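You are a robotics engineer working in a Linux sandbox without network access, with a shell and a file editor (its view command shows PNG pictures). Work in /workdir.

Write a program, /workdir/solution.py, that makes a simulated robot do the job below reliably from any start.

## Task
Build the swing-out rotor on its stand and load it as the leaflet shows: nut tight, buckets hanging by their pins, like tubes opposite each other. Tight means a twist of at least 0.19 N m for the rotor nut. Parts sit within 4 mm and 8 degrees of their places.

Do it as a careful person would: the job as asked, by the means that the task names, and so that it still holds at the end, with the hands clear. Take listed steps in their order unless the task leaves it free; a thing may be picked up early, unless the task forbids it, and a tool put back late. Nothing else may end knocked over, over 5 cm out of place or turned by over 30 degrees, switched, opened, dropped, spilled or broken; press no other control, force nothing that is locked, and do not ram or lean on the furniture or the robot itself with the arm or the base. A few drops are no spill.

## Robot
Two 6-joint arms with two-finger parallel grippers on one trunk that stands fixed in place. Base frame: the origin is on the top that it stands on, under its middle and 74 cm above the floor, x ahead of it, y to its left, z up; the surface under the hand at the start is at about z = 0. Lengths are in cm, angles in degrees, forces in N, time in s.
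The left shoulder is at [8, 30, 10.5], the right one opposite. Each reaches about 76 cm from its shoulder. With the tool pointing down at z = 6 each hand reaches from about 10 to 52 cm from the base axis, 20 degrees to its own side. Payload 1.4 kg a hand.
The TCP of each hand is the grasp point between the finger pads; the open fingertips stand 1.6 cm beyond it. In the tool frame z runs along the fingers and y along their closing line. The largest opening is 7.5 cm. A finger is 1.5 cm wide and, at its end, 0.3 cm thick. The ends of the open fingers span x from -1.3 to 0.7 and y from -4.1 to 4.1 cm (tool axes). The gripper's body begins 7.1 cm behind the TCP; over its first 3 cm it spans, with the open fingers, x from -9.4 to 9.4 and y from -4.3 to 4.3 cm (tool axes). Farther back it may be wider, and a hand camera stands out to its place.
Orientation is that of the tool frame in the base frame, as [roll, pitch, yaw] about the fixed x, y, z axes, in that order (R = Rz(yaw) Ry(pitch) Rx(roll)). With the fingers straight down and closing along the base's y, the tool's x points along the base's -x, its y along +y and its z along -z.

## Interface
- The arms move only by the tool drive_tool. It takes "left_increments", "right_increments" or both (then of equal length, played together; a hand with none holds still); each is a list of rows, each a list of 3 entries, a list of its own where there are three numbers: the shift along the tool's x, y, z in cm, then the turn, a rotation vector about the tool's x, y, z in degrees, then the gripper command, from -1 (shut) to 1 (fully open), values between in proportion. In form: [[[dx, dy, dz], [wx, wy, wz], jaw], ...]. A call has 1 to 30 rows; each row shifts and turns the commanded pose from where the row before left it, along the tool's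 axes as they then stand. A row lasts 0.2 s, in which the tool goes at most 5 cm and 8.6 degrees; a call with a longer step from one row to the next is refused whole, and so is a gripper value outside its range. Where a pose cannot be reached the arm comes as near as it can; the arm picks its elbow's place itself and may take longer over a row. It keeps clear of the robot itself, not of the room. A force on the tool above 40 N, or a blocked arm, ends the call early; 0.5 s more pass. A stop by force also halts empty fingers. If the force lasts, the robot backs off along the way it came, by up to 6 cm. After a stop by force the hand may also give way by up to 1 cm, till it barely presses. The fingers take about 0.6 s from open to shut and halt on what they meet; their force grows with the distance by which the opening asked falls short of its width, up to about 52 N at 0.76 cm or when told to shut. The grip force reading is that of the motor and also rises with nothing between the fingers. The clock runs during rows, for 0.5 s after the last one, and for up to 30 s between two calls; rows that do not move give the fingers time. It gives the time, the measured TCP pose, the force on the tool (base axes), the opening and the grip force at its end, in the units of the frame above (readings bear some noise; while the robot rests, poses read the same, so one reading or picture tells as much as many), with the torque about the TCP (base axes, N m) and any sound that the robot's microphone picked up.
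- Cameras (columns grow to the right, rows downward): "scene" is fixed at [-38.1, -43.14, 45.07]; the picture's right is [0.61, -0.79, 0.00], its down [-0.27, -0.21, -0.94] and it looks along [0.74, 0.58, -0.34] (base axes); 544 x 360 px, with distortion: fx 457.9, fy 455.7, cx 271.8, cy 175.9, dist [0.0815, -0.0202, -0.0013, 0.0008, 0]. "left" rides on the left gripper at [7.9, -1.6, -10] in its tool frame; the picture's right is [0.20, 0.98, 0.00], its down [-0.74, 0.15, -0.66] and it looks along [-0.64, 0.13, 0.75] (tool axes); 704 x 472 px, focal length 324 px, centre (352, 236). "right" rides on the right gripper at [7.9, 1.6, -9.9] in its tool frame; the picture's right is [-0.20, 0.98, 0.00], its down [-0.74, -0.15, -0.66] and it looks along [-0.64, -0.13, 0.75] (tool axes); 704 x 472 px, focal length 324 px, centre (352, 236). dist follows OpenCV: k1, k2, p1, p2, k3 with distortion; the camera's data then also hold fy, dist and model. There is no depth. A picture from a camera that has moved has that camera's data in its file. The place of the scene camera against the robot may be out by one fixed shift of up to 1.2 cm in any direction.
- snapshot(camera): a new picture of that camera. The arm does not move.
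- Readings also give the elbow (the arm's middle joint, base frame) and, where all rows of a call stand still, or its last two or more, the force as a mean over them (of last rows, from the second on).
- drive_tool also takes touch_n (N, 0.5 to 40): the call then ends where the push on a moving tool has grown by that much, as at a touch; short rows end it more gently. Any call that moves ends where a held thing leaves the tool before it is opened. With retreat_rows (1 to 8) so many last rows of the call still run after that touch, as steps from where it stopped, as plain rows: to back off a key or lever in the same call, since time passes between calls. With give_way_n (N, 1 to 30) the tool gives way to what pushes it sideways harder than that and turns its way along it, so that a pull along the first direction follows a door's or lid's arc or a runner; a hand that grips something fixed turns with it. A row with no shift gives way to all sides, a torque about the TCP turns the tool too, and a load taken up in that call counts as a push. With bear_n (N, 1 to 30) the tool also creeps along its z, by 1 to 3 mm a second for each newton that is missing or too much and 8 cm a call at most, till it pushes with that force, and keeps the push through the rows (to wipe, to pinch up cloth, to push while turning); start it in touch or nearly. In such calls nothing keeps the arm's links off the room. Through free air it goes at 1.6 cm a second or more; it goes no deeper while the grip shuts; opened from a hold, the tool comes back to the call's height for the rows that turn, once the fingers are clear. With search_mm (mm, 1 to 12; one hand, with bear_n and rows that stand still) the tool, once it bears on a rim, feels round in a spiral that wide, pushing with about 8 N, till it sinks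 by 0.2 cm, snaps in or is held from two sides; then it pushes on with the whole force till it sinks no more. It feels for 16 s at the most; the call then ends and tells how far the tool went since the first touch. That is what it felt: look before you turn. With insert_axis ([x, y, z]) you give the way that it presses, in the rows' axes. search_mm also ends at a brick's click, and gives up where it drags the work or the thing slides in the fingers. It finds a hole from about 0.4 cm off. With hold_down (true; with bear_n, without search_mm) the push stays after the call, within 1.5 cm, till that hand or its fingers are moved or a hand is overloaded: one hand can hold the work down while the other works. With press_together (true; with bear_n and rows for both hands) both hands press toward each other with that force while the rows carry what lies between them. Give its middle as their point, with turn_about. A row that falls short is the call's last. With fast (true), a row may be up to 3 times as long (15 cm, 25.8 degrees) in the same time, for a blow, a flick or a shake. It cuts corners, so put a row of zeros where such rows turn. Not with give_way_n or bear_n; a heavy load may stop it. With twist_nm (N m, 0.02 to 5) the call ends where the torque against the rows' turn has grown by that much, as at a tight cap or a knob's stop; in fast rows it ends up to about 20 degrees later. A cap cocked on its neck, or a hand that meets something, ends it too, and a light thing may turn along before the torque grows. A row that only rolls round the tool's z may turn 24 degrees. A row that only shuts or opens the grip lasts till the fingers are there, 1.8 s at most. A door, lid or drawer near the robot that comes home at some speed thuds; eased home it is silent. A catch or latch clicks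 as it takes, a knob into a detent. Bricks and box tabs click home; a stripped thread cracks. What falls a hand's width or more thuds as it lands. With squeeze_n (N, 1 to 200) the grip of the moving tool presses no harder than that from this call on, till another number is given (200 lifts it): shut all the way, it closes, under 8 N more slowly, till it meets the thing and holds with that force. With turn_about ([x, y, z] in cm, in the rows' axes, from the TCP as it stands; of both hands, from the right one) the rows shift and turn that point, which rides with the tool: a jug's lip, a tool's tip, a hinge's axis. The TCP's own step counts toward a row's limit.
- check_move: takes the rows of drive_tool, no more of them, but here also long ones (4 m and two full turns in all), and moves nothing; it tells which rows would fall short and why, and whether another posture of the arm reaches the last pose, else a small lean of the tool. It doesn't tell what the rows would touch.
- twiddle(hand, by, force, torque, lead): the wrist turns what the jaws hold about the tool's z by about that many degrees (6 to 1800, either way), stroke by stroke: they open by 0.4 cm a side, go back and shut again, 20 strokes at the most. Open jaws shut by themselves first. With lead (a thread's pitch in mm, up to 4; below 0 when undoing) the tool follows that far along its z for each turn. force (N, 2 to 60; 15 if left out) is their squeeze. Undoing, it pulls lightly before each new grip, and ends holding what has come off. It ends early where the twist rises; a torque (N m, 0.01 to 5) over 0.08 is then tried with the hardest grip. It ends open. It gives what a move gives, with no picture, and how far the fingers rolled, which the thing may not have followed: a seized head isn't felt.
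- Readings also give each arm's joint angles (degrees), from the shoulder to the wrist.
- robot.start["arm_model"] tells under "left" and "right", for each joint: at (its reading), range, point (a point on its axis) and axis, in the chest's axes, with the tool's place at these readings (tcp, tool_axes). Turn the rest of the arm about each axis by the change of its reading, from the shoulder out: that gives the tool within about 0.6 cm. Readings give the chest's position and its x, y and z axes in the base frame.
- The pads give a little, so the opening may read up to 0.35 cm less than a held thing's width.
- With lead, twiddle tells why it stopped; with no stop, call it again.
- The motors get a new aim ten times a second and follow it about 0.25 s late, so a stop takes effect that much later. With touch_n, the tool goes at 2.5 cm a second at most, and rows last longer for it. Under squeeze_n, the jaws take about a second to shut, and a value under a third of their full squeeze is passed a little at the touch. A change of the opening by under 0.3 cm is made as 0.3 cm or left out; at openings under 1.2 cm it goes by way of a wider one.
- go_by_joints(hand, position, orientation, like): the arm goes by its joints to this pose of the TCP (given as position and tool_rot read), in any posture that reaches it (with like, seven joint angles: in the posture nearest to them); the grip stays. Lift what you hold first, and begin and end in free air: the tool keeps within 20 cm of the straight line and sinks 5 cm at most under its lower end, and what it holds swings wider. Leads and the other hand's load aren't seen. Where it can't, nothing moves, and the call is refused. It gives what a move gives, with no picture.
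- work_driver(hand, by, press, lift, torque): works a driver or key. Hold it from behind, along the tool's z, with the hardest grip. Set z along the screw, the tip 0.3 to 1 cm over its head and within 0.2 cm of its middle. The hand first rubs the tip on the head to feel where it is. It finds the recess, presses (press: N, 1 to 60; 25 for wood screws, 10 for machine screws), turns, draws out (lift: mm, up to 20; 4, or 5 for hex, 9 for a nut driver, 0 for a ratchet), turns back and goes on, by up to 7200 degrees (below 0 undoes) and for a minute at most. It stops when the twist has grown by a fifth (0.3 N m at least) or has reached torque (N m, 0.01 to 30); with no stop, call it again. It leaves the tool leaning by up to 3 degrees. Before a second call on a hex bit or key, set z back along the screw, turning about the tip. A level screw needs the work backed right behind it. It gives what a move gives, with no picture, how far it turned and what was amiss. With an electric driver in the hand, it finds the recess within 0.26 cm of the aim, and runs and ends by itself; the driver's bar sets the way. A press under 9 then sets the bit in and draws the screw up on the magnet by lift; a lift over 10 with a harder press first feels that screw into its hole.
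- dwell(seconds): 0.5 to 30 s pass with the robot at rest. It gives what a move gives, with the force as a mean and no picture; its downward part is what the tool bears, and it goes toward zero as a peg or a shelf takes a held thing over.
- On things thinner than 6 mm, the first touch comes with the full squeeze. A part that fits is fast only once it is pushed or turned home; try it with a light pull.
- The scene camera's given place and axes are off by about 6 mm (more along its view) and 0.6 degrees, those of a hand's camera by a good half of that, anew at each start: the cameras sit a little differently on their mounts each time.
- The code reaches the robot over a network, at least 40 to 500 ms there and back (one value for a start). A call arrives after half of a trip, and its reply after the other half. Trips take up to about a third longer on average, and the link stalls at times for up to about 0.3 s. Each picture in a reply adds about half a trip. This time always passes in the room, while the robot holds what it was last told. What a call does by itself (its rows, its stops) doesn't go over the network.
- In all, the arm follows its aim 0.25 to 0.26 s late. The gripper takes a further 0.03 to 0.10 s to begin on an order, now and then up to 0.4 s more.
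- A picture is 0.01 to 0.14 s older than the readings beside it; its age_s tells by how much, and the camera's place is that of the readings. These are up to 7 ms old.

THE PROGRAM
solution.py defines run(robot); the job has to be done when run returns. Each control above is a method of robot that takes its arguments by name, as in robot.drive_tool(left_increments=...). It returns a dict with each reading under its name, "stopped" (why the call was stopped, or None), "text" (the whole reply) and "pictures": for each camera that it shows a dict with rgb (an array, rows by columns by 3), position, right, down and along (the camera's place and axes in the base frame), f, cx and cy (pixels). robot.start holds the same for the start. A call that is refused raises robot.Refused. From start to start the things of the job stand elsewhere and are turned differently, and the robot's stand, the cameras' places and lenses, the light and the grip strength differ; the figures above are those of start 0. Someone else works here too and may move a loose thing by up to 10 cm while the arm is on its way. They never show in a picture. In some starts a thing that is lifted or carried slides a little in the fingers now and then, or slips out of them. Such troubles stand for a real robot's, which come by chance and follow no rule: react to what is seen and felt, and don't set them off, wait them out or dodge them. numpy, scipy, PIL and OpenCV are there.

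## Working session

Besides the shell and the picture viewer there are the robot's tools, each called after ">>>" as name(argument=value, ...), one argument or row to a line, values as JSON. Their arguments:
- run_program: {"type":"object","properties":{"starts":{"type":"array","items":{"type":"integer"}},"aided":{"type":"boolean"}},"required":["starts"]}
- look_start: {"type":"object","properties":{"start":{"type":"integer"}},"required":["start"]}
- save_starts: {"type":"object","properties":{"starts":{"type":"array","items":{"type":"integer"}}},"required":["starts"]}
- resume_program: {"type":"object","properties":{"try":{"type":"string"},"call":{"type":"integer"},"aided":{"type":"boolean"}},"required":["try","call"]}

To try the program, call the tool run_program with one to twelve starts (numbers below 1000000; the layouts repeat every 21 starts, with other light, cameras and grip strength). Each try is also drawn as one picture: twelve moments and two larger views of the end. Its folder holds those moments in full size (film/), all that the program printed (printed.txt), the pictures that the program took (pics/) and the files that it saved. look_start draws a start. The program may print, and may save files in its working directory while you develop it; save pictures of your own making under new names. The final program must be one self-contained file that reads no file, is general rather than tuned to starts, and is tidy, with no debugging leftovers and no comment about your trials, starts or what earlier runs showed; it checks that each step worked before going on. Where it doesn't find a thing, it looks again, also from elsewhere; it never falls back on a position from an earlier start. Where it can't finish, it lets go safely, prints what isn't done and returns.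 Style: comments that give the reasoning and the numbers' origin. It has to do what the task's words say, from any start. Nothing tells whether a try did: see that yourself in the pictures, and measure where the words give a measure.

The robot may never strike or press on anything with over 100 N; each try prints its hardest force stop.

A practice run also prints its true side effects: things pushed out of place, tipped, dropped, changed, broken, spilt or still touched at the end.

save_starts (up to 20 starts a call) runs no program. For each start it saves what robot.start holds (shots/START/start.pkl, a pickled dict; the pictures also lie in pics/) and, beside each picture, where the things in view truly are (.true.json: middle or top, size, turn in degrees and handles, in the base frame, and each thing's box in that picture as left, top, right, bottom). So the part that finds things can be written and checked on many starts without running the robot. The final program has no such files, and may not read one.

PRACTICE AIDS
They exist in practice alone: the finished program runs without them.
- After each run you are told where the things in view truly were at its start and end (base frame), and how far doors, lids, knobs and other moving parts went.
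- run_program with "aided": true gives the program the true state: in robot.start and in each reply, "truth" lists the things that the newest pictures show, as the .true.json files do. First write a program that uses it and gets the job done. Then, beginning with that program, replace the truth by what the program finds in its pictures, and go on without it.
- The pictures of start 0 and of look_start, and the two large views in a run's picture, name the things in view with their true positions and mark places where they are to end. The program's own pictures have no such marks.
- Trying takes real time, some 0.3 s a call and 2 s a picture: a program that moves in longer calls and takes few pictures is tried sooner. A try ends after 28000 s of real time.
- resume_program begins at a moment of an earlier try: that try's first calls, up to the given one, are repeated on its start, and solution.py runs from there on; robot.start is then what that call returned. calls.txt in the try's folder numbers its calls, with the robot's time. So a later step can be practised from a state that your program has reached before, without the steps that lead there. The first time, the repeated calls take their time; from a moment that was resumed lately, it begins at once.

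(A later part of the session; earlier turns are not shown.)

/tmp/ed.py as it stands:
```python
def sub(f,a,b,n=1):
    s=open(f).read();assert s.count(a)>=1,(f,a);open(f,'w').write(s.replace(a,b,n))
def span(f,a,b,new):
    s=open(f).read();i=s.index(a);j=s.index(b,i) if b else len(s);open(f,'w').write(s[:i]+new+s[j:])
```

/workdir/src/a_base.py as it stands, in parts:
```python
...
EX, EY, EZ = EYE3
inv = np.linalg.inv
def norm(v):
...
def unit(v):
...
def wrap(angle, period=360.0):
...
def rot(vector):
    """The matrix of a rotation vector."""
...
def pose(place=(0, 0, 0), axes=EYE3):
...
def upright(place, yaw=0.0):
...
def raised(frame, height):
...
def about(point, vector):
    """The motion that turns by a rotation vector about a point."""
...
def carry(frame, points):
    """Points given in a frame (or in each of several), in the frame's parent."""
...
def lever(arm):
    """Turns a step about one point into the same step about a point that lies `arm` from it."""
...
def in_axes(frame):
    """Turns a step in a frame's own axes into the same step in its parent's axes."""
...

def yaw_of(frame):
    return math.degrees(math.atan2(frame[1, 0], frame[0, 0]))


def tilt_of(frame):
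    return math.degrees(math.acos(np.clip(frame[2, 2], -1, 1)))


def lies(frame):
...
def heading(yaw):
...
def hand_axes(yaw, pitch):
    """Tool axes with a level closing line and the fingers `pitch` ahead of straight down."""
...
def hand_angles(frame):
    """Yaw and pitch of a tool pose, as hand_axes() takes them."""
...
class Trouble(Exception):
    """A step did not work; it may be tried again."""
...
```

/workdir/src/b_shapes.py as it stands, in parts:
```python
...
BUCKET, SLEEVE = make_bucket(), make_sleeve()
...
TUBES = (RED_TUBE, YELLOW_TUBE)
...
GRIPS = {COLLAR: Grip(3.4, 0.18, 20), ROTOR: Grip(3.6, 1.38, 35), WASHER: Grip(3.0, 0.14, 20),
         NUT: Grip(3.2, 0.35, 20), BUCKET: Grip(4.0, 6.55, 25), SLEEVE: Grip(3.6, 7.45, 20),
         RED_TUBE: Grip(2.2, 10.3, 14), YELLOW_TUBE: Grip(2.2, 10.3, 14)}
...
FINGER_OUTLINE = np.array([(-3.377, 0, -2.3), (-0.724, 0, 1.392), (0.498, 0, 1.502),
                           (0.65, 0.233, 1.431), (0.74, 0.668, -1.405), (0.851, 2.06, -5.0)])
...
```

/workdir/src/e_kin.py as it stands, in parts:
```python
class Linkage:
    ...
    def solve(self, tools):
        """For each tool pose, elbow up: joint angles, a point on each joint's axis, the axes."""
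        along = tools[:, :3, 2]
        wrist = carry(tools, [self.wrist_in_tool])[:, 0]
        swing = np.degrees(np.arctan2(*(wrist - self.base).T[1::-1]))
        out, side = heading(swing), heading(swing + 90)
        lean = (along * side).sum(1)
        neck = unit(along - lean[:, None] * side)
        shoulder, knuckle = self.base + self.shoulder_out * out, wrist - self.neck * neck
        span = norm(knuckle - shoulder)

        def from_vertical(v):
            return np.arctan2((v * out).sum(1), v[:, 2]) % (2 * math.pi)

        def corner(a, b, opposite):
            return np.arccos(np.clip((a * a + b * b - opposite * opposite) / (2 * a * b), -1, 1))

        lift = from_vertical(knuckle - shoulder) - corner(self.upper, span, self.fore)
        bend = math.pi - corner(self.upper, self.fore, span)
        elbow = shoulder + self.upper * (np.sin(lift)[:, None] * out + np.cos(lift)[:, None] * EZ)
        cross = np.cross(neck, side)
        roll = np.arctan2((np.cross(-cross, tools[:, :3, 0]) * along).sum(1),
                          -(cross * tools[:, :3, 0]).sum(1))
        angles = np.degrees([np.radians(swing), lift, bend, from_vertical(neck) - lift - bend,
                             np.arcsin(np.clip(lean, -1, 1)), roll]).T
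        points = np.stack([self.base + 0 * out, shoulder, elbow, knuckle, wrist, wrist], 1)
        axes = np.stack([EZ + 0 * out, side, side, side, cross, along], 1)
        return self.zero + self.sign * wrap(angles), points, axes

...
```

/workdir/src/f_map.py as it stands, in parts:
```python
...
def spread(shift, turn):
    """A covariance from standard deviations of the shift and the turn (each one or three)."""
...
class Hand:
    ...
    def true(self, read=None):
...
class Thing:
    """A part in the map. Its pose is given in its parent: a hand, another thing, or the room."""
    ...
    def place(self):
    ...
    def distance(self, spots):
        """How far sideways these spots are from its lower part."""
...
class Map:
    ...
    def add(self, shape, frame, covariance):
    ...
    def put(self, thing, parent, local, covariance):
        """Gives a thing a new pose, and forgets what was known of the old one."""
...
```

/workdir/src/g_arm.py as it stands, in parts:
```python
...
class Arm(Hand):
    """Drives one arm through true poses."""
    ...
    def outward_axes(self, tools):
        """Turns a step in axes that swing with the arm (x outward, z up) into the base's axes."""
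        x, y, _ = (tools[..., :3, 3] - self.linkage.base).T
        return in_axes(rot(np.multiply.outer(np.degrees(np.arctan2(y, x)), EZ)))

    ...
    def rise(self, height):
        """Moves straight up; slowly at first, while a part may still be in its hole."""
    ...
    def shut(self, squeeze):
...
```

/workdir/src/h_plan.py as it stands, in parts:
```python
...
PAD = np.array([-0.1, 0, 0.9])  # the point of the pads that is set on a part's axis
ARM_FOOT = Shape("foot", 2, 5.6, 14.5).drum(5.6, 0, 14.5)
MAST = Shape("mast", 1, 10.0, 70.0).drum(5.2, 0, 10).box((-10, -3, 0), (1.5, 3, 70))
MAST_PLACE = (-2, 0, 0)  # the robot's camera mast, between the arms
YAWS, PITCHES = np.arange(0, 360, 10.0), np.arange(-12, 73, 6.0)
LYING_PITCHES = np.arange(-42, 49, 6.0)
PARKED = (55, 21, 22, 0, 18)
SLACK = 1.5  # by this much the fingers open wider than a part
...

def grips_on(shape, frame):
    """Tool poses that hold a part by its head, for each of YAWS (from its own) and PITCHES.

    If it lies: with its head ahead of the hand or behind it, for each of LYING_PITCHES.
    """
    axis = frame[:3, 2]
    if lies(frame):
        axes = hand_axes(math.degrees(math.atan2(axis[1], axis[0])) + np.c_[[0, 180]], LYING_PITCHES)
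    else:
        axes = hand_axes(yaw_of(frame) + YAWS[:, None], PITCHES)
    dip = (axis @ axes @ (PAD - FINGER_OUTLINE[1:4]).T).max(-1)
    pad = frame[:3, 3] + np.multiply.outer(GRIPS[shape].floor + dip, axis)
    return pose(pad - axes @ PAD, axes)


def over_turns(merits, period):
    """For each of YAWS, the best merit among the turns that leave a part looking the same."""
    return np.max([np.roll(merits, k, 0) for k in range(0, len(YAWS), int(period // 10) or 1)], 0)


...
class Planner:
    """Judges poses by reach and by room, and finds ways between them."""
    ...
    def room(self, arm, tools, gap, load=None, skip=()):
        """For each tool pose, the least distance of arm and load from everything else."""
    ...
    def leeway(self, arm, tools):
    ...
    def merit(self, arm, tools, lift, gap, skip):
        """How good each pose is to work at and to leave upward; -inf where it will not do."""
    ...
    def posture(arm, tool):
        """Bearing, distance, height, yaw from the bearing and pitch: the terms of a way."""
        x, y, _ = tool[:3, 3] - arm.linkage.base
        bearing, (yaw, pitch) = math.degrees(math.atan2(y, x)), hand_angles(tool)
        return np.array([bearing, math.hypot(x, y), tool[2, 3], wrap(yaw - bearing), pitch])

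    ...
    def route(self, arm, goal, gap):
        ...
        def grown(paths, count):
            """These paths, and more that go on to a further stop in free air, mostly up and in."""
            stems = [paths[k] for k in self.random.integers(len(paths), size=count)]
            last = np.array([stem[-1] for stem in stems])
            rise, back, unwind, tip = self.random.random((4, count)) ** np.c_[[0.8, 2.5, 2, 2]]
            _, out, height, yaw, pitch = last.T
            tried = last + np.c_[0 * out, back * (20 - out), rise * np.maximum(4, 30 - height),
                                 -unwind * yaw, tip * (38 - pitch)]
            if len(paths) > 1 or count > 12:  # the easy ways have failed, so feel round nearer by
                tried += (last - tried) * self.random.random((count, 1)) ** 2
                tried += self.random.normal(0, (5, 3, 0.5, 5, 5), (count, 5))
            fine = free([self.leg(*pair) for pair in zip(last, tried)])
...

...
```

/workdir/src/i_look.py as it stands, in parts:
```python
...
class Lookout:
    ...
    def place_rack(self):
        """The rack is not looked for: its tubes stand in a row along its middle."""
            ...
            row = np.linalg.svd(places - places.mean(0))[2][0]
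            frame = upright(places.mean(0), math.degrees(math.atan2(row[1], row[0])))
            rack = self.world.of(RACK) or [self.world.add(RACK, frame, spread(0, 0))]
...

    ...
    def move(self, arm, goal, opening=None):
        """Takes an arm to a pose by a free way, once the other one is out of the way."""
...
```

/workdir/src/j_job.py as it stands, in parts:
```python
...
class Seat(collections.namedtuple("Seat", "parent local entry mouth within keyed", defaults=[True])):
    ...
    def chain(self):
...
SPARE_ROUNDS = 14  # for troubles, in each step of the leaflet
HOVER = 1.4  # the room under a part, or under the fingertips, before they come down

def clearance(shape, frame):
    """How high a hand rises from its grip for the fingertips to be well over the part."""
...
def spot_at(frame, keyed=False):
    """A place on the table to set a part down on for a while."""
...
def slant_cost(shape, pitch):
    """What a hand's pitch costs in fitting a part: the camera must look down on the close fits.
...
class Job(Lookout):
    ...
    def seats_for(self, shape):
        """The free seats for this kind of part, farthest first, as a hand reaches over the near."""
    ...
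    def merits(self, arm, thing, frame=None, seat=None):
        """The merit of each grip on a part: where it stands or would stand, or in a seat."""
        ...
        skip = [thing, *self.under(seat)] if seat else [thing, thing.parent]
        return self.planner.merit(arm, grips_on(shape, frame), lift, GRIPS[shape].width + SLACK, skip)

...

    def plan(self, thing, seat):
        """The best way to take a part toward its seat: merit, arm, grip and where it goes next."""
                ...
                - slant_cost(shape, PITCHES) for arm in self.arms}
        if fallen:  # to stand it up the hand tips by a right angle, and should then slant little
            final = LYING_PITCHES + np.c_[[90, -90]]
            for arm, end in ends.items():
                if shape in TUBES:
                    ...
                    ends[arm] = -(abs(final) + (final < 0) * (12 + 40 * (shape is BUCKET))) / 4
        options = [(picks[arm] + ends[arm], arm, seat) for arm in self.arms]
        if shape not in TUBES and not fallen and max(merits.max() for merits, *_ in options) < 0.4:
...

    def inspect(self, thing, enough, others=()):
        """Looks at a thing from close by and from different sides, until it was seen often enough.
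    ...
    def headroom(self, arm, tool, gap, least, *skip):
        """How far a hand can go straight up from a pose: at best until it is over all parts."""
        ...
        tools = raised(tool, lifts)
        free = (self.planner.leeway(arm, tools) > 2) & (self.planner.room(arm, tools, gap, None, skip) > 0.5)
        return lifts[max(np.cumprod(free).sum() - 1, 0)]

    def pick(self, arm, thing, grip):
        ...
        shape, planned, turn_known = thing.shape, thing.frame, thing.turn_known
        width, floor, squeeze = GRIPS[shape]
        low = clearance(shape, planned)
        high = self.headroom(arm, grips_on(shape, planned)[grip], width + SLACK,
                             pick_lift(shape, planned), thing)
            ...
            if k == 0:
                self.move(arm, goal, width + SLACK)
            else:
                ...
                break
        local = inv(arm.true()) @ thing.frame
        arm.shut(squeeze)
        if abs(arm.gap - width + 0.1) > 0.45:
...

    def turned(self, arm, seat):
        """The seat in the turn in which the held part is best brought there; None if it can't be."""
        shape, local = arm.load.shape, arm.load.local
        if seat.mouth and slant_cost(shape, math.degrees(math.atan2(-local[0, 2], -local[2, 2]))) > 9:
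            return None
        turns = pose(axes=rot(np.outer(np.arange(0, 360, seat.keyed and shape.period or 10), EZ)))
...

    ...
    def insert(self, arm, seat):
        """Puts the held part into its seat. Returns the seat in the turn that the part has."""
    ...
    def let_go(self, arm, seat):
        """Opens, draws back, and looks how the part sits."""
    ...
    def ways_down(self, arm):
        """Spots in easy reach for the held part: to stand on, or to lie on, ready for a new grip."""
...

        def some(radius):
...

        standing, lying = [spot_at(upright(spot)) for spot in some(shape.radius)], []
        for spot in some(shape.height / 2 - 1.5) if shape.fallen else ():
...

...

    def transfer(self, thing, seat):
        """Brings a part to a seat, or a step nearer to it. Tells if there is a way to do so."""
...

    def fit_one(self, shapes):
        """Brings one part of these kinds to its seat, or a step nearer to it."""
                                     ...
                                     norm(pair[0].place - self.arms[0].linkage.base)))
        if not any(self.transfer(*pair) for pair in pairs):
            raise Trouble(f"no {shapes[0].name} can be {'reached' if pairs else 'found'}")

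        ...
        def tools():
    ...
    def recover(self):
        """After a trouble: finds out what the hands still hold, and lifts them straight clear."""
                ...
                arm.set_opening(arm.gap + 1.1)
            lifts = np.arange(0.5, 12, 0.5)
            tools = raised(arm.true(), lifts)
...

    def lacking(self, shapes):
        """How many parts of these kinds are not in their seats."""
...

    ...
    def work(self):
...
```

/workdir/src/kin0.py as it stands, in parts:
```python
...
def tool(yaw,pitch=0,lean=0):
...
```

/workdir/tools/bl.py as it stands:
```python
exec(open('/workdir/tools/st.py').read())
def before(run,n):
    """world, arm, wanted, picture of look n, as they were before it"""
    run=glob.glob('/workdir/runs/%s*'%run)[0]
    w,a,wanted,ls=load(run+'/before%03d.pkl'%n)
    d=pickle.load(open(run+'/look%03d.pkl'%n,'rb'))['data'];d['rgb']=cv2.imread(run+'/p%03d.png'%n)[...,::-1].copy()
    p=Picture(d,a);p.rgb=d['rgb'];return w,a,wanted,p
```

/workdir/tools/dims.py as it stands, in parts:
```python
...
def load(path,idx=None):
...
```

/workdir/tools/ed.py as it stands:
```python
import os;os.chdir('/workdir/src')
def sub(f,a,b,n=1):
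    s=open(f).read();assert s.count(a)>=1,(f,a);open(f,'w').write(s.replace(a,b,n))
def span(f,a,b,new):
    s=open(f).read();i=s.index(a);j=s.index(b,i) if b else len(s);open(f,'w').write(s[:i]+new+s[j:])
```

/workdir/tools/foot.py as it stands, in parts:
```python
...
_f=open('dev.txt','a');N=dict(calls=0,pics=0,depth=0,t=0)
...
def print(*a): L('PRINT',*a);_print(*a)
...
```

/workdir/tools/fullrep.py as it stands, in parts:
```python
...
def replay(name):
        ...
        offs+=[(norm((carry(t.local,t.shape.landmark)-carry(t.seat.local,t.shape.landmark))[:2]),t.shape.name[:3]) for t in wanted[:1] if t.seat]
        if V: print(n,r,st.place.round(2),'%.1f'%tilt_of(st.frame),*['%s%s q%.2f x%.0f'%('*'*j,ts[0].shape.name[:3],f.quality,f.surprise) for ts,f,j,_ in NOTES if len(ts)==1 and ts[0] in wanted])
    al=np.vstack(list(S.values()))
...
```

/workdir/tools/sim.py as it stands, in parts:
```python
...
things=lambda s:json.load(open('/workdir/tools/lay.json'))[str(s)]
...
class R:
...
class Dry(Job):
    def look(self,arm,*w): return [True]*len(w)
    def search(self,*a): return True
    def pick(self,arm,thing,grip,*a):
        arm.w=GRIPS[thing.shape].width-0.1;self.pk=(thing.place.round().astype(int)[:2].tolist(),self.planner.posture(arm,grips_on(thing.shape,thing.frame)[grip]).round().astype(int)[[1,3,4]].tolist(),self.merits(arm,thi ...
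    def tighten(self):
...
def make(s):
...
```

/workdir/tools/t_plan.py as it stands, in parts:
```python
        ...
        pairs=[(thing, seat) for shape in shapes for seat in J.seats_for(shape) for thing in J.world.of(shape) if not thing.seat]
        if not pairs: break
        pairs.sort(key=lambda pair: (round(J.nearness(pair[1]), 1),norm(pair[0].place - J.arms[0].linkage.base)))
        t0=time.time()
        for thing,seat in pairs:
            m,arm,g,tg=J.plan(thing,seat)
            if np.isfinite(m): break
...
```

```bash
cd /workdir && sed -i "s/if V: print(n,r,/if V: print(n,'%.2f'%offs[-1][0] if offs else '',r,/" tools/fullrep.py && (python3 tools/fullrep.py -v 032_start62 > /tmp/v.txt &) ; cat > tools/drops.py <<'E'
# dry runs with a part dropped somewhere on its way: drops.py SEED layouts...
import sys,os,copy
os.environ['OMP_NUM_THREADS']=os.environ['OPENBLAS_NUM_THREADS']='1'
exec(open('/workdir/tools/sim.py').read().split("if __name__")[0])
SH=[v for v in globals().values() if isinstance(v,Shape)]
class P(pickle.Pickler):
    def persistent_id(s,o): return o.name if isinstance(o,Shape) else 'R' if isinstance(o,R) else None
class U(pickle.Unpickler):
    def persistent_load(s,k): return R() if k=='R' else [v for v in SH if v.name==k][0]
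def cases(s,rng):
    import io
    J=make(s);found=[];_f=Arm.follow
    def follow(arm,tools,opening=None):
        t=arm.load
        if t and len(tools)>3 and rng.random()<0.5:
            for _ in range(30):
                k=min(int(len(tools)*max(rng.uniform(-0.3,1),0)),len(tools)-1);sh=t.shape
                mid=carry(tools[k]@t.local,sh.middle)*(1,1,0)+rng.normal(0,2.5,3)*(1,1,0)
                if sh in (BUCKET,SLEEVE,*TUBES):
                    ax=sh.fallen.axes[rng.integers(36)];fr=pose(mid+3*ax*(1,1,0)+sh.fallen.level*EZ,rot(math.degrees(math.acos(ax[2]))*unit(np.cross(EZ,ax))))@pose(-sh.middle)
                    fr=fr@upright((0,0,0),math.degrees(math.atan2(ax[1],ax[0]))+rng.uniform(-30,30))
                else: fr=upright(mid,rng.uniform(0,360))
                pts=carry(fr,np.outer((0.1,0.5,1,1.5,1.9),sh.middle))
                solids=[(o.shape,o.frame) for o in J.world.things if o is not t]+[(MAST,pose(MAST_PLACE))]+[(ARM_FOOT,pose(a.linkage.base*(1,1,0))) for a in J.arms]
                if all(o.distance(carry(inv(f),pts)).min()>sh.radius*0.9 for o,f in solids):
                    b=io.BytesIO();P(b).dump((J,t,arm));found.append((s,b.getvalue(),fr));break
        _f(arm,tools,opening)
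    Arm.follow=follow;J.work();Arm.follow=_f;return found
def setup(case):
    import io
    s,b,fr=case;J,t,arm=U(io.BytesIO(b)).load();arm.load=None;arm.w=0;arm.gap=0;J.world.things.remove(t)
    t=J.world.add(t.shape,fr,spread(.01,.1));t.turn_known=not lies(fr) or not t.shape.period;J.out=[];J.target=None;return J,t
if __name__=='__main__':
  if sys.argv[1]=='make':
    for s in map(int,sys.argv[2:]): pickle.dump(cases(s,np.random.default_rng(s)),open('/workdir/tools/tab/drops%d.pkl'%s,'wb'))
  else:
    tot=collections.Counter()
    for s in [a for a in sys.argv[1:] if a[0]!='-']:
      only=s.split('.')[1:];s=int(s.split('.')[0])
      for i,case in enumerate(pickle.load(open('/workdir/tools/tab/drops%d.pkl'%s,'rb'))):
        if only and str(i) not in only: continue
        J,t=setup(case);fr=t.frame;why='';t0=time.time()
        shapes=TUBES if t.shape in TUBES else [t.shape]
        for k in range(6):
            try:
                if k and why: J.recover()
                h=[a for a in J.arms if a.load]
                if h: J.place(h[0])
                elif not any(J.transfer(t,seat) for seat in J.seats_for(t.shape)[:2]):
                    if J.lacking(shapes)>1 and k<4: J.fit_one(shapes)
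                    else: why='unreached';break
            except Trouble as e: why=str(e)
            if t.seat: break
        tot[t.shape.name[-6:],bool(t.seat)]+=1
        if not t.seat or V:
            mid=carry(fr,t.shape.middle);near=min([(float(o.distance(mid[None])[0]),o.shape.name) for o in J.world.things if o is not t]+[(norm((mid-a.linkage.base)[:2])-5.6,'foot') for a in J.arms])
            print('%d.%d'%(s,i),t.shape.name,mid[:2].round(),'axis %.0f'%math.degrees(math.atan2(fr[1,2],fr[0,2])),'near %.1f %s'%near,why,' '.join(J.out),'%.0fs'%(time.time()-t0),flush=True)
    print(sorted(tot.items()))
E
python3 tools/drops.py make $(seq 0 19); awk '{print}' /tmp/v.txt | grep -B3 -A4 " 0.3[0-9] \[" | head -30 | cut -c1-200; du -sh tools/tab
```

```text
111 0.08 [True, True, True] [36.37  4.27  0.04] 0.2 rot q0.93 x6 sta q0.59 x9 buc q0.71 x8
112 0.08 [True, True, True] [36.36  4.27  0.05] 0.3 rot q0.87 x5 sta q0.69 x15 buc q0.70 x4
113 0.08 [True, True, True] [36.36  4.27  0.04] 0.2 rot q0.82 x5 sta q0.65 x5 *buc q0.71 x23
114 0.36 [True, False, True] [36.36  4.26  0.04] 0.2 rot q0.24 x13 sta q0.61 x1 *buc q0.74 x38
115 0.36 [True] [36.37  4.26  0.04] 0.2 buc q0.77 x6
116 0.36 [True] [36.37  4.26  0.03] 0.2 buc q0.81 x5
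117 0.36 [True] [36.37  4.26  0.03] 0.2 buc q0.82 x5
118 0.36 [True, True, True] [36.37  4.25  0.03] 0.2 *rot q0.71 x31 sta q0.54 x6 buc q0.76 x2
119 0.36 [True, True, True] [36.37  4.25  0.03] 0.2 rot q0.84 x3 sta q0.50 x10 buc q0.67 x12
120 0.36 [True, True, True] [36.37  4.25  0.03] 0.2 rot q0.83 x8 sta q0.48 x7 buc q0.75 x3
121 0.36 [True, True, True] [36.37  4.25  0.03] 0.2 rot q0.76 x5 sta q0.44 x2 buc q0.72 x3
122 0.36 [True, True, True] [36.37  4.25  0.03] 0.2 rot q0.76 x4 sta q0.42 x3 buc q0.71 x1
123 0.36 [True, True, True] [36.37  4.25  0.03] 0.2 rot q0.81 x3 sta q0.48 x22 buc q0.68 x1
124 0.08 [True, True, True] [36.37  4.25  0.03] 0.2 rot q0.80 x2 sta q0.47 x1 buc q0.69 x15
125 0.08 [True] [36.37  4.24  0.03] 0.2 sle q0.88 x13
126 0.08 [True] [36.37  4.24  0.03] 0.2 sle q0.83 x7
127 0.08 [True] [36.36  4.24  0.03] 0.2 sle q0.82 x7
90M	tools/tab
```

```bash
cd /workdir && cat > tools/dropall.sh <<'E'
cd /workdir; python3 tools/drops.py $(seq 0 2 19) > /tmp/a.txt 2>&1 & python3 tools/drops.py $(seq 1 2 19) > /tmp/b.txt 2>&1; wait; cat /tmp/a.txt /tmp/b.txt
E
time bash tools/dropall.sh
```

```text
0.1 bucket [32. 55.] axis -45 near 11.6 bucket the pins of the bucket are not seen bL0* bL-30* 1s
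0.5 yellow tube [46. 18.] axis 35 near 3.2 bucket unreached yL48 rR48 rL54 1s
0.6 red tube [37. 10.] axis -15 near 0.9 rotor unreached rR48 yL48 1s
2.5 bucket [17. 51.] axis 115 near 10.4 bucket the pins of the bucket are not seen bL-24* 1s
2.7 sleeve [42.  6.] axis -25 near 2.9 rack unreached  0s
2.8 red tube [27.  8.] axis 5 near 1.9 rotor unreached yL30 1s
2.9 red tube [30. 25.] axis -145 near 2.4 rotor unreached yL30 1s
2.10 yellow tube [27.  7.] axis 125 near 2.3 rotor unreached  0s
4.1 bucket [41. 10.] axis 105 near 0.6 rotor unreached bL18 bL18 bL36 2s
4.2 bucket [35. 31.] axis -105 near 15.1 rotor the pins of the bucket are not seen bL-6* bL-36* 1s
4.3 bucket [46. 27.] axis 25 near 5.7 leaflet the pins of the bucket are not seen bL30* bR30* bL24* bL-30* 2s
4.6 sleeve [30. -0.] axis 135 near 0.8 rotor unreached sR24 sR42 1s
4.9 yellow tube [45. 11.] axis -25 near 4.0 rotor unreached yL48 rR30(b43) rR48 2s
6.3 bucket [44. 27.] axis 45 near 6.0 rotor unreached bL12 bL24 1s
8.2 bucket [54. 24.] axis 155 near 6.6 rotor the pins of the bucket are not seen bL12* 1s
8.3 bucket [23. 20.] axis 145 near 9.0 rotor the pins of the bucket are not seen bL-6* bL-30* 1s
8.4 bucket [59. 32.] axis 55 near 14.2 rotor the pins of the bucket are not seen bL42* bL24* bL-24* 1s
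8.5 sleeve [33. 11.] axis -15 near 4.5 rotor  sL24 sL18 sL18 sL-6* sL6* sL-36* 3s
8.8 sleeve [35. 13.] axis 135 near 2.3 rotor unreached  0s
10.2 bucket [20. 47.] axis 25 near 16.2 foot the pins of the bucket are not seen bL-18* 1s
10.3 bucket [43.  2.] axis 5 near 4.8 rotor the pins of the bucket are not seen bL12* bL-24* 1s
10.6 bucket [17.  7.] axis 115 near 5.5 rotor  bR0* bR0* bR12* bR12* bR12* bR12* 2s
10.7 sleeve [36. -8.] axis 85 near 3.9 rotor unreached sR24 sR18 sR30(b41) 2s
10.9 yellow tube [ 44. -13.] axis -115 near 1.9 rack unreached yR30 rR24 rR42 2s
10.11 yellow tube [41. -9.] axis 75 near 5.6 rack no free way for the left arm  4s
12.3 bucket [35. 36.] axis 75 near 3.8 bucket the pins of the bucket are not seen bL-24* 1s
12.4 bucket [31. 48.] axis -15 near 15.4 bucket the pins of the bucket are not seen bL-12* bL24* bL24* bL0* bL-30* 1s
12.5 bucket [36. 23.] axis -115 near 3.5 rotor unreached bL12 0s
12.7 red tube [19.  8.] axis 155 near 4.0 rotor no free way for the left arm  2s
14.2 bucket [41. 44.] axis 65 near 11.6 leaflet the pins of the bucket are not seen bL0* bL6* bL6* bL-18* 1s
14.6 red tube [39. 22.] axis 105 near 4.1 bucket unreached rL42 yL30 1s
14.7 red tube [32.  2.] axis 45 near 4.8 rack unreached yL30 0s
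16.2 bucket [44. 24.] axis -45 near 4.1 rotor unreached bL30 0s
16.3 bucket [29. 27.] axis -175 near 6.7 rotor the pins of the bucket are not seen bL18* 1s
16.4 sleeve [41.  4.] axis 165 near 3.9 rotor unreached  0s
18.2 nut [31.  9.] axis 0 near 1.6 sleeve unreached  0s
18.3 bucket [12. 61.] axis -45 near 10.1 bucket the pins of the bucket are not seen bL6* bL-30* 1s
18.6 yellow tube [15. 29.] axis 115 near 3.2 foot unreached  0s
[(('bucket', False), 19), (('bucket', True), 6), (('collar', True), 4), (('d tube', False), 6), (('d tube', True), 9), (('nut', False), 1), (('nut', True), 6), (('rotor', True), 7), (('sleeve', False), 6), (('sleeve', True), 17), (('w tube', False), 6), (('w tube', True), 11), (('washer', True), 4)]
1.1 bucket [32. 32.] axis -175 near 10.8 bucket the pins of the bucket are not seen bL42* 1s
1.2 bucket [37.  6.] axis 65 near 1.3 rotor the pins of the bucket are not seen bL48* 1s
1.3 bucket [42. 23.] axis 165 near 8.3 bucket the pins of the bucket are not seen bL42* 1s
1.7 yellow tube [33. -0.] axis -165 near 0.4 rotor unreached yR30(b37) rR30 rR42(b43) 2s
1.8 red tube [32. 13.] axis -5 near 0.2 bucket unreached yR30(b39) 1s
3.3 bucket [30. 40.] axis -35 near 8.8 bucket  bL24* bL12* bL12* bL6* bL6* bL6* 1s
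3.4 bucket [37. 49.] axis 35 near 8.5 bucket the pins of the bucket are not seen bL0* bL-36* 1s
3.5 bucket [27. 31.] axis 65 near 5.8 bucket the pins of the bucket are not seen bL-30* 1s
5.1 bucket [46. 29.] axis 45 near 8.1 bucket the pins of the bucket are not seen bL6* bL-36* 1s
5.2 sleeve [29.  5.] axis 145 near 3.6 rotor unreached sL18 sL24 sR36 2s
7.6 red tube [27.  3.] axis 105 near 5.4 rotor unreached rR36(b40) yL42 1s
9.1 bucket [52. 17.] axis -75 near 3.5 leaflet unreached bL18 bL18 bL12 1s
9.2 bucket [33. 47.] axis 115 near 12.6 bucket the pins of the bucket are not seen bL-36* 1s
9.3 yellow tube [45.  8.] axis -105 near 2.8 rotor unreached yL30(b44) rL30 rL36 1s
11.3 bucket [50. 15.] axis -105 near 4.3 rotor unreached bL60* bL18 bL60* bL18 2s
11.4 bucket [52. 24.] axis 85 near 8.7 bucket the pins of the bucket are not seen bL0* bL-30* 1s
11.6 bucket [55. 25.] axis 15 near 11.5 bucket unreached  0s
11.7 bucket [28. -1.] axis -125 near 8.2 rack the pins of the bucket are not seen bL-6* bR-12* bR-6* bR-36* 2s
11.8 sleeve [30. 18.] axis -95 near 1.8 stand unreached sL36 sL24 sL24 2s
11.9 sleeve [  5. -17.] axis -55 near 7.5 foot unreached sL24 sL24 1s
11.10 sleeve [53.  6.] axis -45 near 9.2 rotor unreached sL24 1s
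11.11 yellow tube [42.  9.] axis 35 near 0.0 bucket unreached yL36 rL36 rL36 1s
11.13 red tube [37.  2.] axis 15 near 4.2 rack unreached yL36 1s
13.1 bucket [49.  9.] axis 15 near 4.4 rotor unreached bL18 bL18 bL24 1s
13.2 bucket [42. 23.] axis 55 near 5.8 rotor the pins of the bucket are not seen bL-12* bL-30* 1s
15.2 bucket [50.  8.] axis -5 near 4.7 rotor  bL24* bL18* bR12* bR12* bR-6* bR-30* 1s
15.3 bucket [42. 43.] axis 75 near 9.6 bucket the pins of the bucket are not seen bL6* bL-30* 1s
15.4 bucket [44. 56.] axis 115 near 16.0 leaflet the pins of the bucket are not seen bL6* bL-30* 1s
15.5 bucket [32. 22.] axis -175 near 3.4 rotor unreached  0s
17.2 bucket [39. 31.] axis -25 near 9.2 rotor the pins of the bucket are not seen bL-6* bL-30* 1s
17.3 bucket [29. 56.] axis 45 near 28.8 foot the pins of the bucket are not seen bL-6* bL-30* 1s
17.5 yellow tube [44. 11.] axis -65 near 3.1 rotor unreached yL30 rL30 rL36 1s
19.3 bucket [44. 47.] axis 65 near 7.8 bucket the pins of the bucket are not seen bL30* bR-18* 1s
[(('bucket', False), 22), (('bucket', True), 3), (('collar', True), 3), (('d tube', False), 3), (('d tube', True), 11), (('nut', True), 6), (('rotor', True), 5), (('sleeve', False), 4), (('sleeve', True), 20), (('w tube', False), 4), (('w tube', True), 10), (('washer', True), 4)]
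real	1m16.140s
user	1m47.879s
sys	0m0.565s
```

```bash
cd /workdir && python3 - <<'E'
s=open('tools/sim.py').read()
s=s.replace("    def look(self,arm,*w): return [True]*len(w)","    def look(self,arm,*w):\n        for t in w:\n            if not t.turn_known and not lies(t.frame): t.turn_known=True\n        return [True]*len(w)")
open('tools/sim.py','w').write(s)
E
cat > /tmp/ex.py <<'E'
exec(open('/workdir/tools/drops.py').read().split("if __name__=='__main__':\n  if")[0])
res=[]
for s in map(int,sys.argv[2:]):
  for i,case in enumerate(pickle.load(open('/workdir/tools/tab/drops%d.pkl'%s,'rb'))):
    J,t=setup(case);fr=t.frame;sh=t.shape
    if not lies(fr): continue
    ax=fr[:3,2];out=np.zeros((3,3,2,2),bool)
    if any(np.isfinite(J.merits(a,t).max()) for a in J.arms): res.append(~out);continue
    for a,pos in enumerate((GRIPS[sh].floor+0.7,2.2,sh.height*0.45)):
      for b,ds in enumerate(([0],[-20,20],[-40,40])):
        for c,rs in enumerate(([0],[-1,1])):
          for d,lift in enumerate((clearance(sh,fr),sh.radius+1)):
            T=[]
            for r in rs:
              axes=rot(r*(10 if sh in TUBES else 20)*ax)@hand_axes(math.degrees(math.atan2(ax[1],ax[0]))+np.c_[[x+y for x in(0,180) for y in ds]],LYING_PITCHES)
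              T.append(pose(fr[:3,3]+pos*ax-axes@PAD,axes).reshape(-1,4,4))
            T=np.vstack(T);gap=min(GRIPS[sh].width+SLACK+b*1.2,7.5)
            for arm in J.arms:
              ok=np.ones(len(T),bool)
              for h in (0,1.2,lift):
                if ok.any(): ok[ok]=J.planner.leeway(arm,raised(T[ok],h))>1.5
                if ok.any(): ok[ok]=J.planner.room(arm,raised(T[ok],h),gap,skip=[t])>0.3
              out[a,b,c,d]|=ok.any()
    res.append(out)
np.save(sys.argv[1],res)
E
python3 /tmp/ex.py /tmp/r0.npy $(seq 0 2 19) & python3 /tmp/ex.py /tmp/r1.npy $(seq 1 2 19); wait; python3 - <<'E'
import numpy as np,itertools
r=np.vstack([np.load('/tmp/r%d.npy'%i) for i in(0,1)]);print(len(r))
for a,b in itertools.product((1,2,3),(1,2,3)): print('places',a,'swivel',b,'| noroll/full, noroll/low, roll/full, roll/low',[int((~r[:,:a,:b,:c,:d].any((1,2,3,4))).sum()) for c in(1,2) for d in (1,2)])
E
```

```text
157
places 1 swivel 1 | noroll/full, noroll/low, roll/full, roll/low [39, 37, 27, 27]
places 1 swivel 2 | noroll/full, noroll/low, roll/full, roll/low [27, 27, 23, 23]
places 1 swivel 3 | noroll/full, noroll/low, roll/full, roll/low [22, 22, 20, 20]
places 2 swivel 1 | noroll/full, noroll/low, roll/full, roll/low [27, 26, 16, 16]
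places 2 swivel 2 | noroll/full, noroll/low, roll/full, roll/low [14, 14, 11, 11]
places 2 swivel 3 | noroll/full, noroll/low, roll/full, roll/low [11, 11, 10, 10]
places 3 swivel 1 | noroll/full, noroll/low, roll/full, roll/low [26, 25, 16, 16]
places 3 swivel 2 | noroll/full, noroll/low, roll/full, roll/low [14, 13, 10, 10]
places 3 swivel 3 | noroll/full, noroll/low, roll/full, roll/low [11, 11, 10, 10]
```

```bash
cd /workdir && python3 - <<'E'
exec(open('/workdir/tools/ed.py').read())
sub('h_plan.py','''LYING_PITCHES = np.arange(-42, 49, 6.0)
''','''# A lying part is taken with its head ahead of the hand or behind it. Where there is little room,
# also by its foot, or at an angle so that the closing fingers swivel it into line.
BEHIND, BY_FOOT, SWIVEL = np.array(np.meshgrid((0, 1), (0, 1), (0, 30, -30))).reshape(3, -1, 1)
LYING_PITCHES = np.arange(-42, 49, 6.0)
''')
span('h_plan.py','def grips_on','def over_turns','''def opening_for(shape, frame):
    return GRIPS[shape].width + SLACK * (2 if lies(frame) else 1)


def grips_on(shape, frame):
    """Tool poses that hold a part by its head, for each of YAWS (from its own) and PITCHES.

    If it lies: for each way to take it, and each of LYING_PITCHES.
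    """
    axis, floor = frame[:3, 2], GRIPS[shape].floor
    if lies(frame):
        axes = hand_axes(bearing_of(axis) + 180 * BEHIND + SWIVEL, LYING_PITCHES)
        floor = np.where(BY_FOOT, 1.8, floor)
    else:
        axes = hand_axes(yaw_of(frame) + YAWS[:, None], PITCHES)
    dip = (axis @ axes @ (PAD - FINGER_OUTLINE[1:4]).T).max(-1)
    return pose(frame[:3, 3] + np.multiply.outer(floor + dip, axis) - axes @ PAD, axes)


''')
span('a_base.py','def yaw_of','def tilt_of','''def bearing_of(way):
    return np.degrees(np.arctan2(way[..., 1], way[..., 0]))


def yaw_of(frame):
    return bearing_of(frame[:3, 0])


''')
sub('g_arm.py','''        x, y, _ = (tools[..., :3, 3] - self.linkage.base).T
        return in_axes(rot(np.multiply.outer(np.degrees(np.arctan2(y, x)), EZ)))''','''        bearings = bearing_of(tools[..., :3, 3] - self.linkage.base)
        return in_axes(rot(np.multiply.outer(bearings, EZ)))''')
sub('e_kin.py','swing = np.degrees(np.arctan2(*(wrist - self.base).T[1::-1]))','swing = bearing_of(wrist - self.base)')
sub('i_look.py','math.degrees(math.atan2(row[1], row[0]))','bearing_of(row)')
sub('h_plan.py','''        x, y, _ = tool[:3, 3] - arm.linkage.base
        bearing, (yaw, pitch) = math.degrees(math.atan2(y, x)), hand_angles(tool)
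        return np.array([bearing, math.hypot(x, y), tool[2, 3], wrap(yaw - bearing), pitch])''','''        way = tool[:2, 3] - arm.linkage.base[:2]
        bearing, (yaw, pitch) = bearing_of(way), hand_angles(tool)
        return np.array([bearing, norm(way), tool[2, 3], wrap(yaw - bearing), pitch])''')
sub('j_job.py','''        return self.planner.merit(arm, grips_on(shape, frame), lift, GRIPS[shape].width + SLACK, skip)''','''        tools = grips_on(shape, frame)
        return self.planner.merit(arm, tools, lift, opening_for(shape, frame), skip)''')
sub('j_job.py','''HOVER = 1.4 ''','''REGRIP = -30.0  # the merit of a grip on a lying part that will only do to lay it down elsewhere
HOVER = 1.4 ''')
sub('j_job.py','''    def plan(self, thing, seat):''','''    def righting(self, thing, at_seat):
        """The merit of each grip on a lying part for what follows, given the pitches' at its seat.

        The hand tips by a right angle. Then a tube goes to its seat, and others on to the table.
        """
        shape, frame, pitch = thing.shape, thing.frame, LYING_PITCHES + 90 - 180 * BEHIND
        if shape in TUBES:
            merits = np.interp(pitch, PITCHES, np.maximum(at_seat, REGRIP), REGRIP, REGRIP)
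        else:  # beyond these pitches the hand would meet the table, or a finger the bucket's pin
            fits = (pitch < 75) & (pitch > (0 if shape is BUCKET else -57))
            merits = np.where(fits, (48 - abs(pitch)) / 4 - 3 * BEHIND, REGRIP)
        merits = np.where(BY_FOOT, REGRIP, merits) - 2 * (SWIVEL != 0)
        # Where it is swivelled, its other end must not be pressed against anything.
        ways = heading(bearing_of(frame[:3, 2]) + 180 * (1 - BY_FOOT) + SWIVEL)
        spots = carry(grips_on(shape, frame)[:, 0], [PAD]) + np.c_[[0.4, 0.8]] * shape.height * ways
        room = np.min([other.distance(spots.reshape(-1, 3)).reshape(-1, 2)
                       for other in self.world.things if not other.parent and other is not thing],
                      (0, 2))
        return np.where((SWIVEL == 0) | (room[:, None] > shape.radius + 0.4), merits, -np.inf)

    def plan(self, thing, seat):''')
span('j_job.py','        if fallen:  # to stand it up','        options = [(picks','''        if fallen:
            ends = {arm: self.righting(thing, ends[arm].max(0)) for arm in self.arms}
''')
sub('j_job.py','''        width, floor, squeeze = GRIPS[shape]
        low = clearance(shape, planned)
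        high = self.headroom(arm, grips_on(shape, planned)[grip], width + SLACK,''','''        low, opening = clearance(shape, planned), opening_for(shape, planned)
        high = self.headroom(arm, grips_on(shape, planned)[grip], opening,''')
sub('j_job.py','self.move(arm, goal, width + SLACK)','self.move(arm, goal, opening)')
span('j_job.py','        local = inv(arm.true()) @ thing.frame\n','    def turned','''        self.grasp(arm, thing)
        arm.rise(high)
        return True

    def grasp(self, arm, thing):
        """Shuts the fingers on a part, which then rides with the hand in the map."""
        shape, local = thing.shape, inv(arm.true()) @ thing.frame
        arm.shut(GRIPS[shape].squeeze)
        # The pads give by up to 0.35, and a foot is up to 0.7 narrower than the head.
        if not -0.55 - 0.7 * lies(thing.frame) < arm.gap - GRIPS[shape].width < 0.35:
            raise Trouble(f"the fingers missed the {shape.name}")
        # They set the part midway between them, and parallel to them.
        at = carry(inv(local), PAD) * EZ
        held, axis = carry(local, at), local[:3, 2]
        straighten = about(held, unit(np.cross(EY, axis)) * math.degrees(math.asin(axis[1])))
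        doubt = spread(0.08, 2.0 if shape in TUBES else 1.2)
        self.world.put(thing, arm, pose(-held[1] * EY) @ straighten @ local,
                       lever(-at) @ doubt @ lever(-at).T)
        arm.load, thing.seat, thing.checked, self.target = thing, None, False, None

''')
sub('j_job.py','''        if seat.mouth and slant_cost(shape, math.degrees(math.atan2(-local[0, 2], -local[2, 2]))) > 9:
            return None''','''        pitch = math.degrees(math.atan2(-local[0, 2], -local[2, 2]))
        by_foot = carry(inv(local), PAD)[2] < GRIPS[shape].floor - 2
        if seat.mouth and (by_foot or np.isinf(slant_cost(shape, pitch))):
            return None''')
span('j_job.py','        standing, lying = [spot_at','    def transfer','''        def promising(spot):
            laid = Thing(shape, spot.frame, None)
            return any(self.plan(laid, seat)[0] > REGRIP / 2 for seat in self.seats_for(shape)[:1])

        standing, lying = [spot_at(upright(spot)) for spot in some(shape.radius)], []
        for spot in some(shape.height / 2 - 1.5) if shape.fallen else ():
            # The wrist tips back far enough for the next grip only if the part lies across the arm.
            for axis in shape.fallen.axes[abs(shape.fallen.axes @ unit(spot - base) - 0.2) < 0.09]:
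                tip = rot(math.degrees(math.acos(axis[2])) * unit(np.cross(EZ, axis)))
                lying.append(spot_at(pose(spot + shape.fallen.level * EZ, tip) @ pose(-shape.middle)))
        yield from () if shape in TUBES else standing
        yield from (spot for spot in lying if self.turned(arm, spot) and promising(spot))
        yield from standing + lying

    def place(self, arm):
        """Puts the held part into the first of its targets that this grip allows, or down."""
        targets = (self.targets.pop(0) for _ in range(len(self.targets)))
        for target in itertools.chain(targets, self.ways_down(arm)):
            seat = self.turned(arm, target)
            if seat:
                return self.let_go(arm, self.insert(arm, seat))
        raise Trouble(f"there is no place to put the {arm.load.shape.name}")

''')
sub('j_job.py','''        if not any(self.transfer(*pair) for pair in pairs):
            raise Trouble(f"no {shapes[0].name} can be {'reached' if pairs else 'found'}")''','''        if not pairs:
            raise Trouble(f"no {shapes[0].name} can be found")
        if not any(self.transfer(*pair) for pair in pairs):
            self.inspect(pairs[0][0], 1)  # the map may be mistaken about it
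            raise Trouble(f"no {shapes[0].name} can be reached")''')
span('j_job.py','            lifts = np.arange(0.5, 12, 0.5)','    def lacking','''            lifts = np.arange(0, 12, 0.5)
            tools = raised(arm.true(), lifts)
            room = self.planner.room(arm, tools, arm.gap, arm.load)
            merits = np.minimum(room, 1.2) + 0.3 * np.minimum(lifts, 3) * (room[0] < 3)
            reached = np.cumprod(self.planner.leeway(arm, tools) > 1)
            arm.rise(lifts[np.argmax(np.where(reached, merits, -np.inf))])

''')
E
sed -i 's/for k in range(6):/for k in range(7):/; s/if not t.seat or V:/tot["downs"," "]+=sum("*" in o for o in J.out)\n        if not t.seat or V or sum("*" in o for o in J.out)>3:/' tools/drops.py; time bash tools/dropall.sh
```

```text
0.5 yellow tube [46. 18.] axis 35 near 3.2 bucket unreached yL48 rR48 rL54 1s
0.6 red tube [37. 10.] axis -15 near 0.9 rotor unreached rR48 yL48 1s
2.7 sleeve [42.  6.] axis -25 near 2.9 rack unreached  0s
2.9 red tube [30. 25.] axis -145 near 2.4 rotor unreached yL30 0s
2.10 yellow tube [27.  7.] axis 125 near 2.3 rotor unreached  0s
4.1 bucket [41. 10.] axis 105 near 0.6 rotor unreached bL18 bL18 bL36 1s
4.6 sleeve [30. -0.] axis 135 near 0.8 rotor unreached sR24 sR42 1s
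4.9 yellow tube [45. 11.] axis -25 near 4.0 rotor unreached yL48 rR30(b43) rR48 1s
10.9 yellow tube [ 44. -13.] axis -115 near 1.9 rack unreached yR30 rR24 rR42 1s
12.7 red tube [19.  8.] axis 155 near 4.0 rotor no free way for the left arm  3s
18.2 nut [31.  9.] axis 0 near 1.6 sleeve unreached  0s
[(('bucket', False), 1), (('bucket', True), 24), (('collar', True), 4), (('d tube', False), 3), (('d tube', True), 12), (('downs', ' '), 68), (('nut', False), 1), (('nut', True), 6), (('rotor', True), 7), (('sleeve', False), 2), (('sleeve', True), 21), (('w tube', False), 4), (('w tube', True), 13), (('washer', True), 4)]
1.2 bucket [37.  6.] axis 65 near 1.3 rotor no free way for the left arm bL18 bL18 bL18 3s
1.7 yellow tube [33. -0.] axis -165 near 0.4 rotor unreached yR30(b37) rR30 rR42(b43) 1s
1.9 yellow tube [33. -5.] axis 175 near 5.0 rotor no free way for the left arm  3s
5.2 sleeve [29.  5.] axis 145 near 3.6 rotor unreached sL18 sL24 sR36 1s
9.1 bucket [52. 17.] axis -75 near 3.5 leaflet unreached bL18 bL18 bL12 1s
9.3 yellow tube [45.  8.] axis -105 near 2.8 rotor unreached yL30(b44) rL30 rL36 1s
11.3 bucket [50. 15.] axis -105 near 4.3 rotor no free way for the left arm  4s
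11.8 sleeve [30. 18.] axis -95 near 1.8 stand unreached sL36 sL24 sL24 1s
11.11 yellow tube [42.  9.] axis 35 near 0.0 bucket unreached yL36 rL36 rL36 1s
15.5 bucket [32. 22.] axis -175 near 3.4 rotor unreached  0s
[(('bucket', False), 4), (('bucket', True), 21), (('collar', True), 3), (('d tube', True), 14), (('downs', ' '), 62), (('nut', True), 6), (('rotor', True), 5), (('sleeve', False), 2), (('sleeve', True), 22), (('w tube', False), 4), (('w tube', True), 10), (('washer', True), 4)]
real	0m56.533s
user	1m48.021s
sys	0m0.723s
```

```bash
cd /workdir && cat > /tmp/ex.py <<'E'
src=open('/workdir/tools/drops.py').read().split("if __name__=='__main__':\n  if")
exec(src[0])
_r=Planner.route
def r(self,arm,goal,gap):
    try: return _r(self,arm,goal,gap)
    except NoWay:
        e=np.array([arm.true(),goal]);print('  noway',self.posture(arm,e[0]).round(),self.posture(arm,e[1]).round(),self.room(arm,e,gap,arm.load),self.leeway(arm,e),bool(arm.load));raise
Planner.route=r
exec("if 1:\n  if"+src[1])
E
python3 /tmp/ex.py 12.7 1.2 1.9 11.3 | uniq | awk '/noway/{n++; if(n>3) next} !/noway/{n=0} {print}'
```

```text
  noway [ -70.   21.   12. -135.  -36.] [-48.  20.  22.   4.  52.] [2.01 1.68] [19.7 19.8] True
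  noway [ -70.   21.   15. -135.  -36.] [-48.  20.  22.   4.  52.] [4.   1.68] [16.88 19.8 ] True
  noway [ -70.   21.   15. -135.  -36.] [-20.  19.  22.   7.  52.] [4.   1.96] [16.88 19.79] True
12.7 red tube [19.  8.] axis 155 near 4.0 rotor no free way for the left arm  3s
  noway [-32.  39.  12.  97. -42.] [-62.  21.  15.  46.  45.] [-1.59  2.07] [ 8.41 20.18] True
  noway [-32.  39.  15.  97. -42.] [-62.  21.  15.  46.  45.] [0.95 2.07] [ 1.98 20.18] True
  noway [-32.  39.  15.  97. -42.] [-7. 32. 10.  1. 45.] [0.95 1.4 ] [ 1.98 22.48] True
1.2 bucket [37.  6.] axis 65 near 1.3 rotor no free way for the left arm bL18 bL18 bL18 2s
  noway [-58.  41.   5. -97. -42.] [-52.  20.  22.   2.  46.] [1.68 3.1 ] [11.77 18.78] True
  noway [-58.  41.  12. -97. -42.] [-52.  20.  22.   2.  46.] [1.4 3.1] [ 7.5  18.78] True
  noway [-58.  41.  15. -97. -42.] [-52.  20.  22.   2.  46.] [2.05 3.1 ] [ 1.01 18.78] True
1.9 yellow tube [33. -5.] axis 175 near 5.0 rotor no free way for the left arm  3s
  noway [-17.  46.   7.  92. -18.] [ -72.   32.    5. -103.  -18.] [-0.09  0.45] [ 5.42 16.57] True
  noway [-17.  46.   8.  92. -18.] [ -72.   32.    5. -103.  -18.] [-0.29  0.45] [ 1.86 16.57] True
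  noway [-17.  46.   8.  92. -18.] [-67.  31.   5. -98. -18.] [-0.29  1.24] [ 1.86 18.45] True
11.3 bucket [50. 15.] axis -105 near 4.3 rotor no free way for the left arm  4s
[(('bucket', False), 2), (('d tube', False), 1), (('downs', ' '), 0), (('w tube', False), 1)]
```

```bash
cd /workdir && python3 - <<'E'
exec(open('/workdir/tools/ed.py').read())
sub('j_job.py','''        free = (self.planner.leeway(arm, tools) > 2) & (self.planner.room(arm, tools, gap, None, skip) > 0.5)
''','''        free = ((self.planner.leeway(arm, tools) > 2)
                & (self.planner.room(arm, tools, gap, arm.load, skip) > 0.5))
''')
sub('j_job.py','''        arm.rise(high)
''','''        # A lying part may have its other end under the rotor.
        arm.rise(self.headroom(arm, arm.true(), arm.gap, 1.5) if lies(planned) else high)
''')
sub('h_plan.py','''                tried += self.random.normal(0, (5, 3, 0.5, 5, 5), (count, 5))''','''                scatter = np.outer(1 + 4 * self.random.random(count) ** 3, (5, 3, 0.5, 5, 5))
                tried += self.random.normal(0, scatter)''')
E
python3 /tmp/ex.py 12.7 1.2 1.9 11.3 -v | grep -v from | uniq | awk '/noway/{n++; if(n>3) next} !/noway/{n=0} {print}'
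```

```text
  noway [ -70.   21.   12. -135.  -36.] [-48.  20.  22.   4.  52.] [2.05 1.68] [19.7 19.8] True
  noway [ -70.   21.   15. -135.  -36.] [-48.  20.  22.   4.  52.] [4.   1.68] [16.42 19.8 ] True
  noway [ -70.   21.   15. -135.  -36.] [-20.  19.  22.   7.  52.] [4.   1.96] [16.42 19.79] True
12.7 red tube [19.  8.] axis 155 near 4.0 rotor no free way for the left arm  4s
1.2 bucket [37.  6.] axis 65 near 1.3 rotor  bL18 bL18 bL18 bL-42 2s
  noway [-58.  41.  12. -97. -42.] [-52.  20.  22.   2.  46.] [1.54 3.1 ] [ 6.03 18.78] True
  noway [-58.  41.  14. -97. -42.] [-52.  20.  22.   2.  46.] [1.92 3.1 ] [ 1.68 18.78] True
  noway [-58.  41.  14. -97. -42.] [  3.  33.   4.  72. -42.] [1.92 1.57] [1.68 9.57] True
1.9 yellow tube [33. -5.] axis 175 near 5.0 rotor no free way for the left arm  3s
11.3 bucket [50. 15.] axis -105 near 4.3 rotor  bL-18* bL-30* bL18 1s
[(('bucket', True), 2), (('d tube', False), 1), (('downs', ' '), 2), (('w tube', False), 1)]
```

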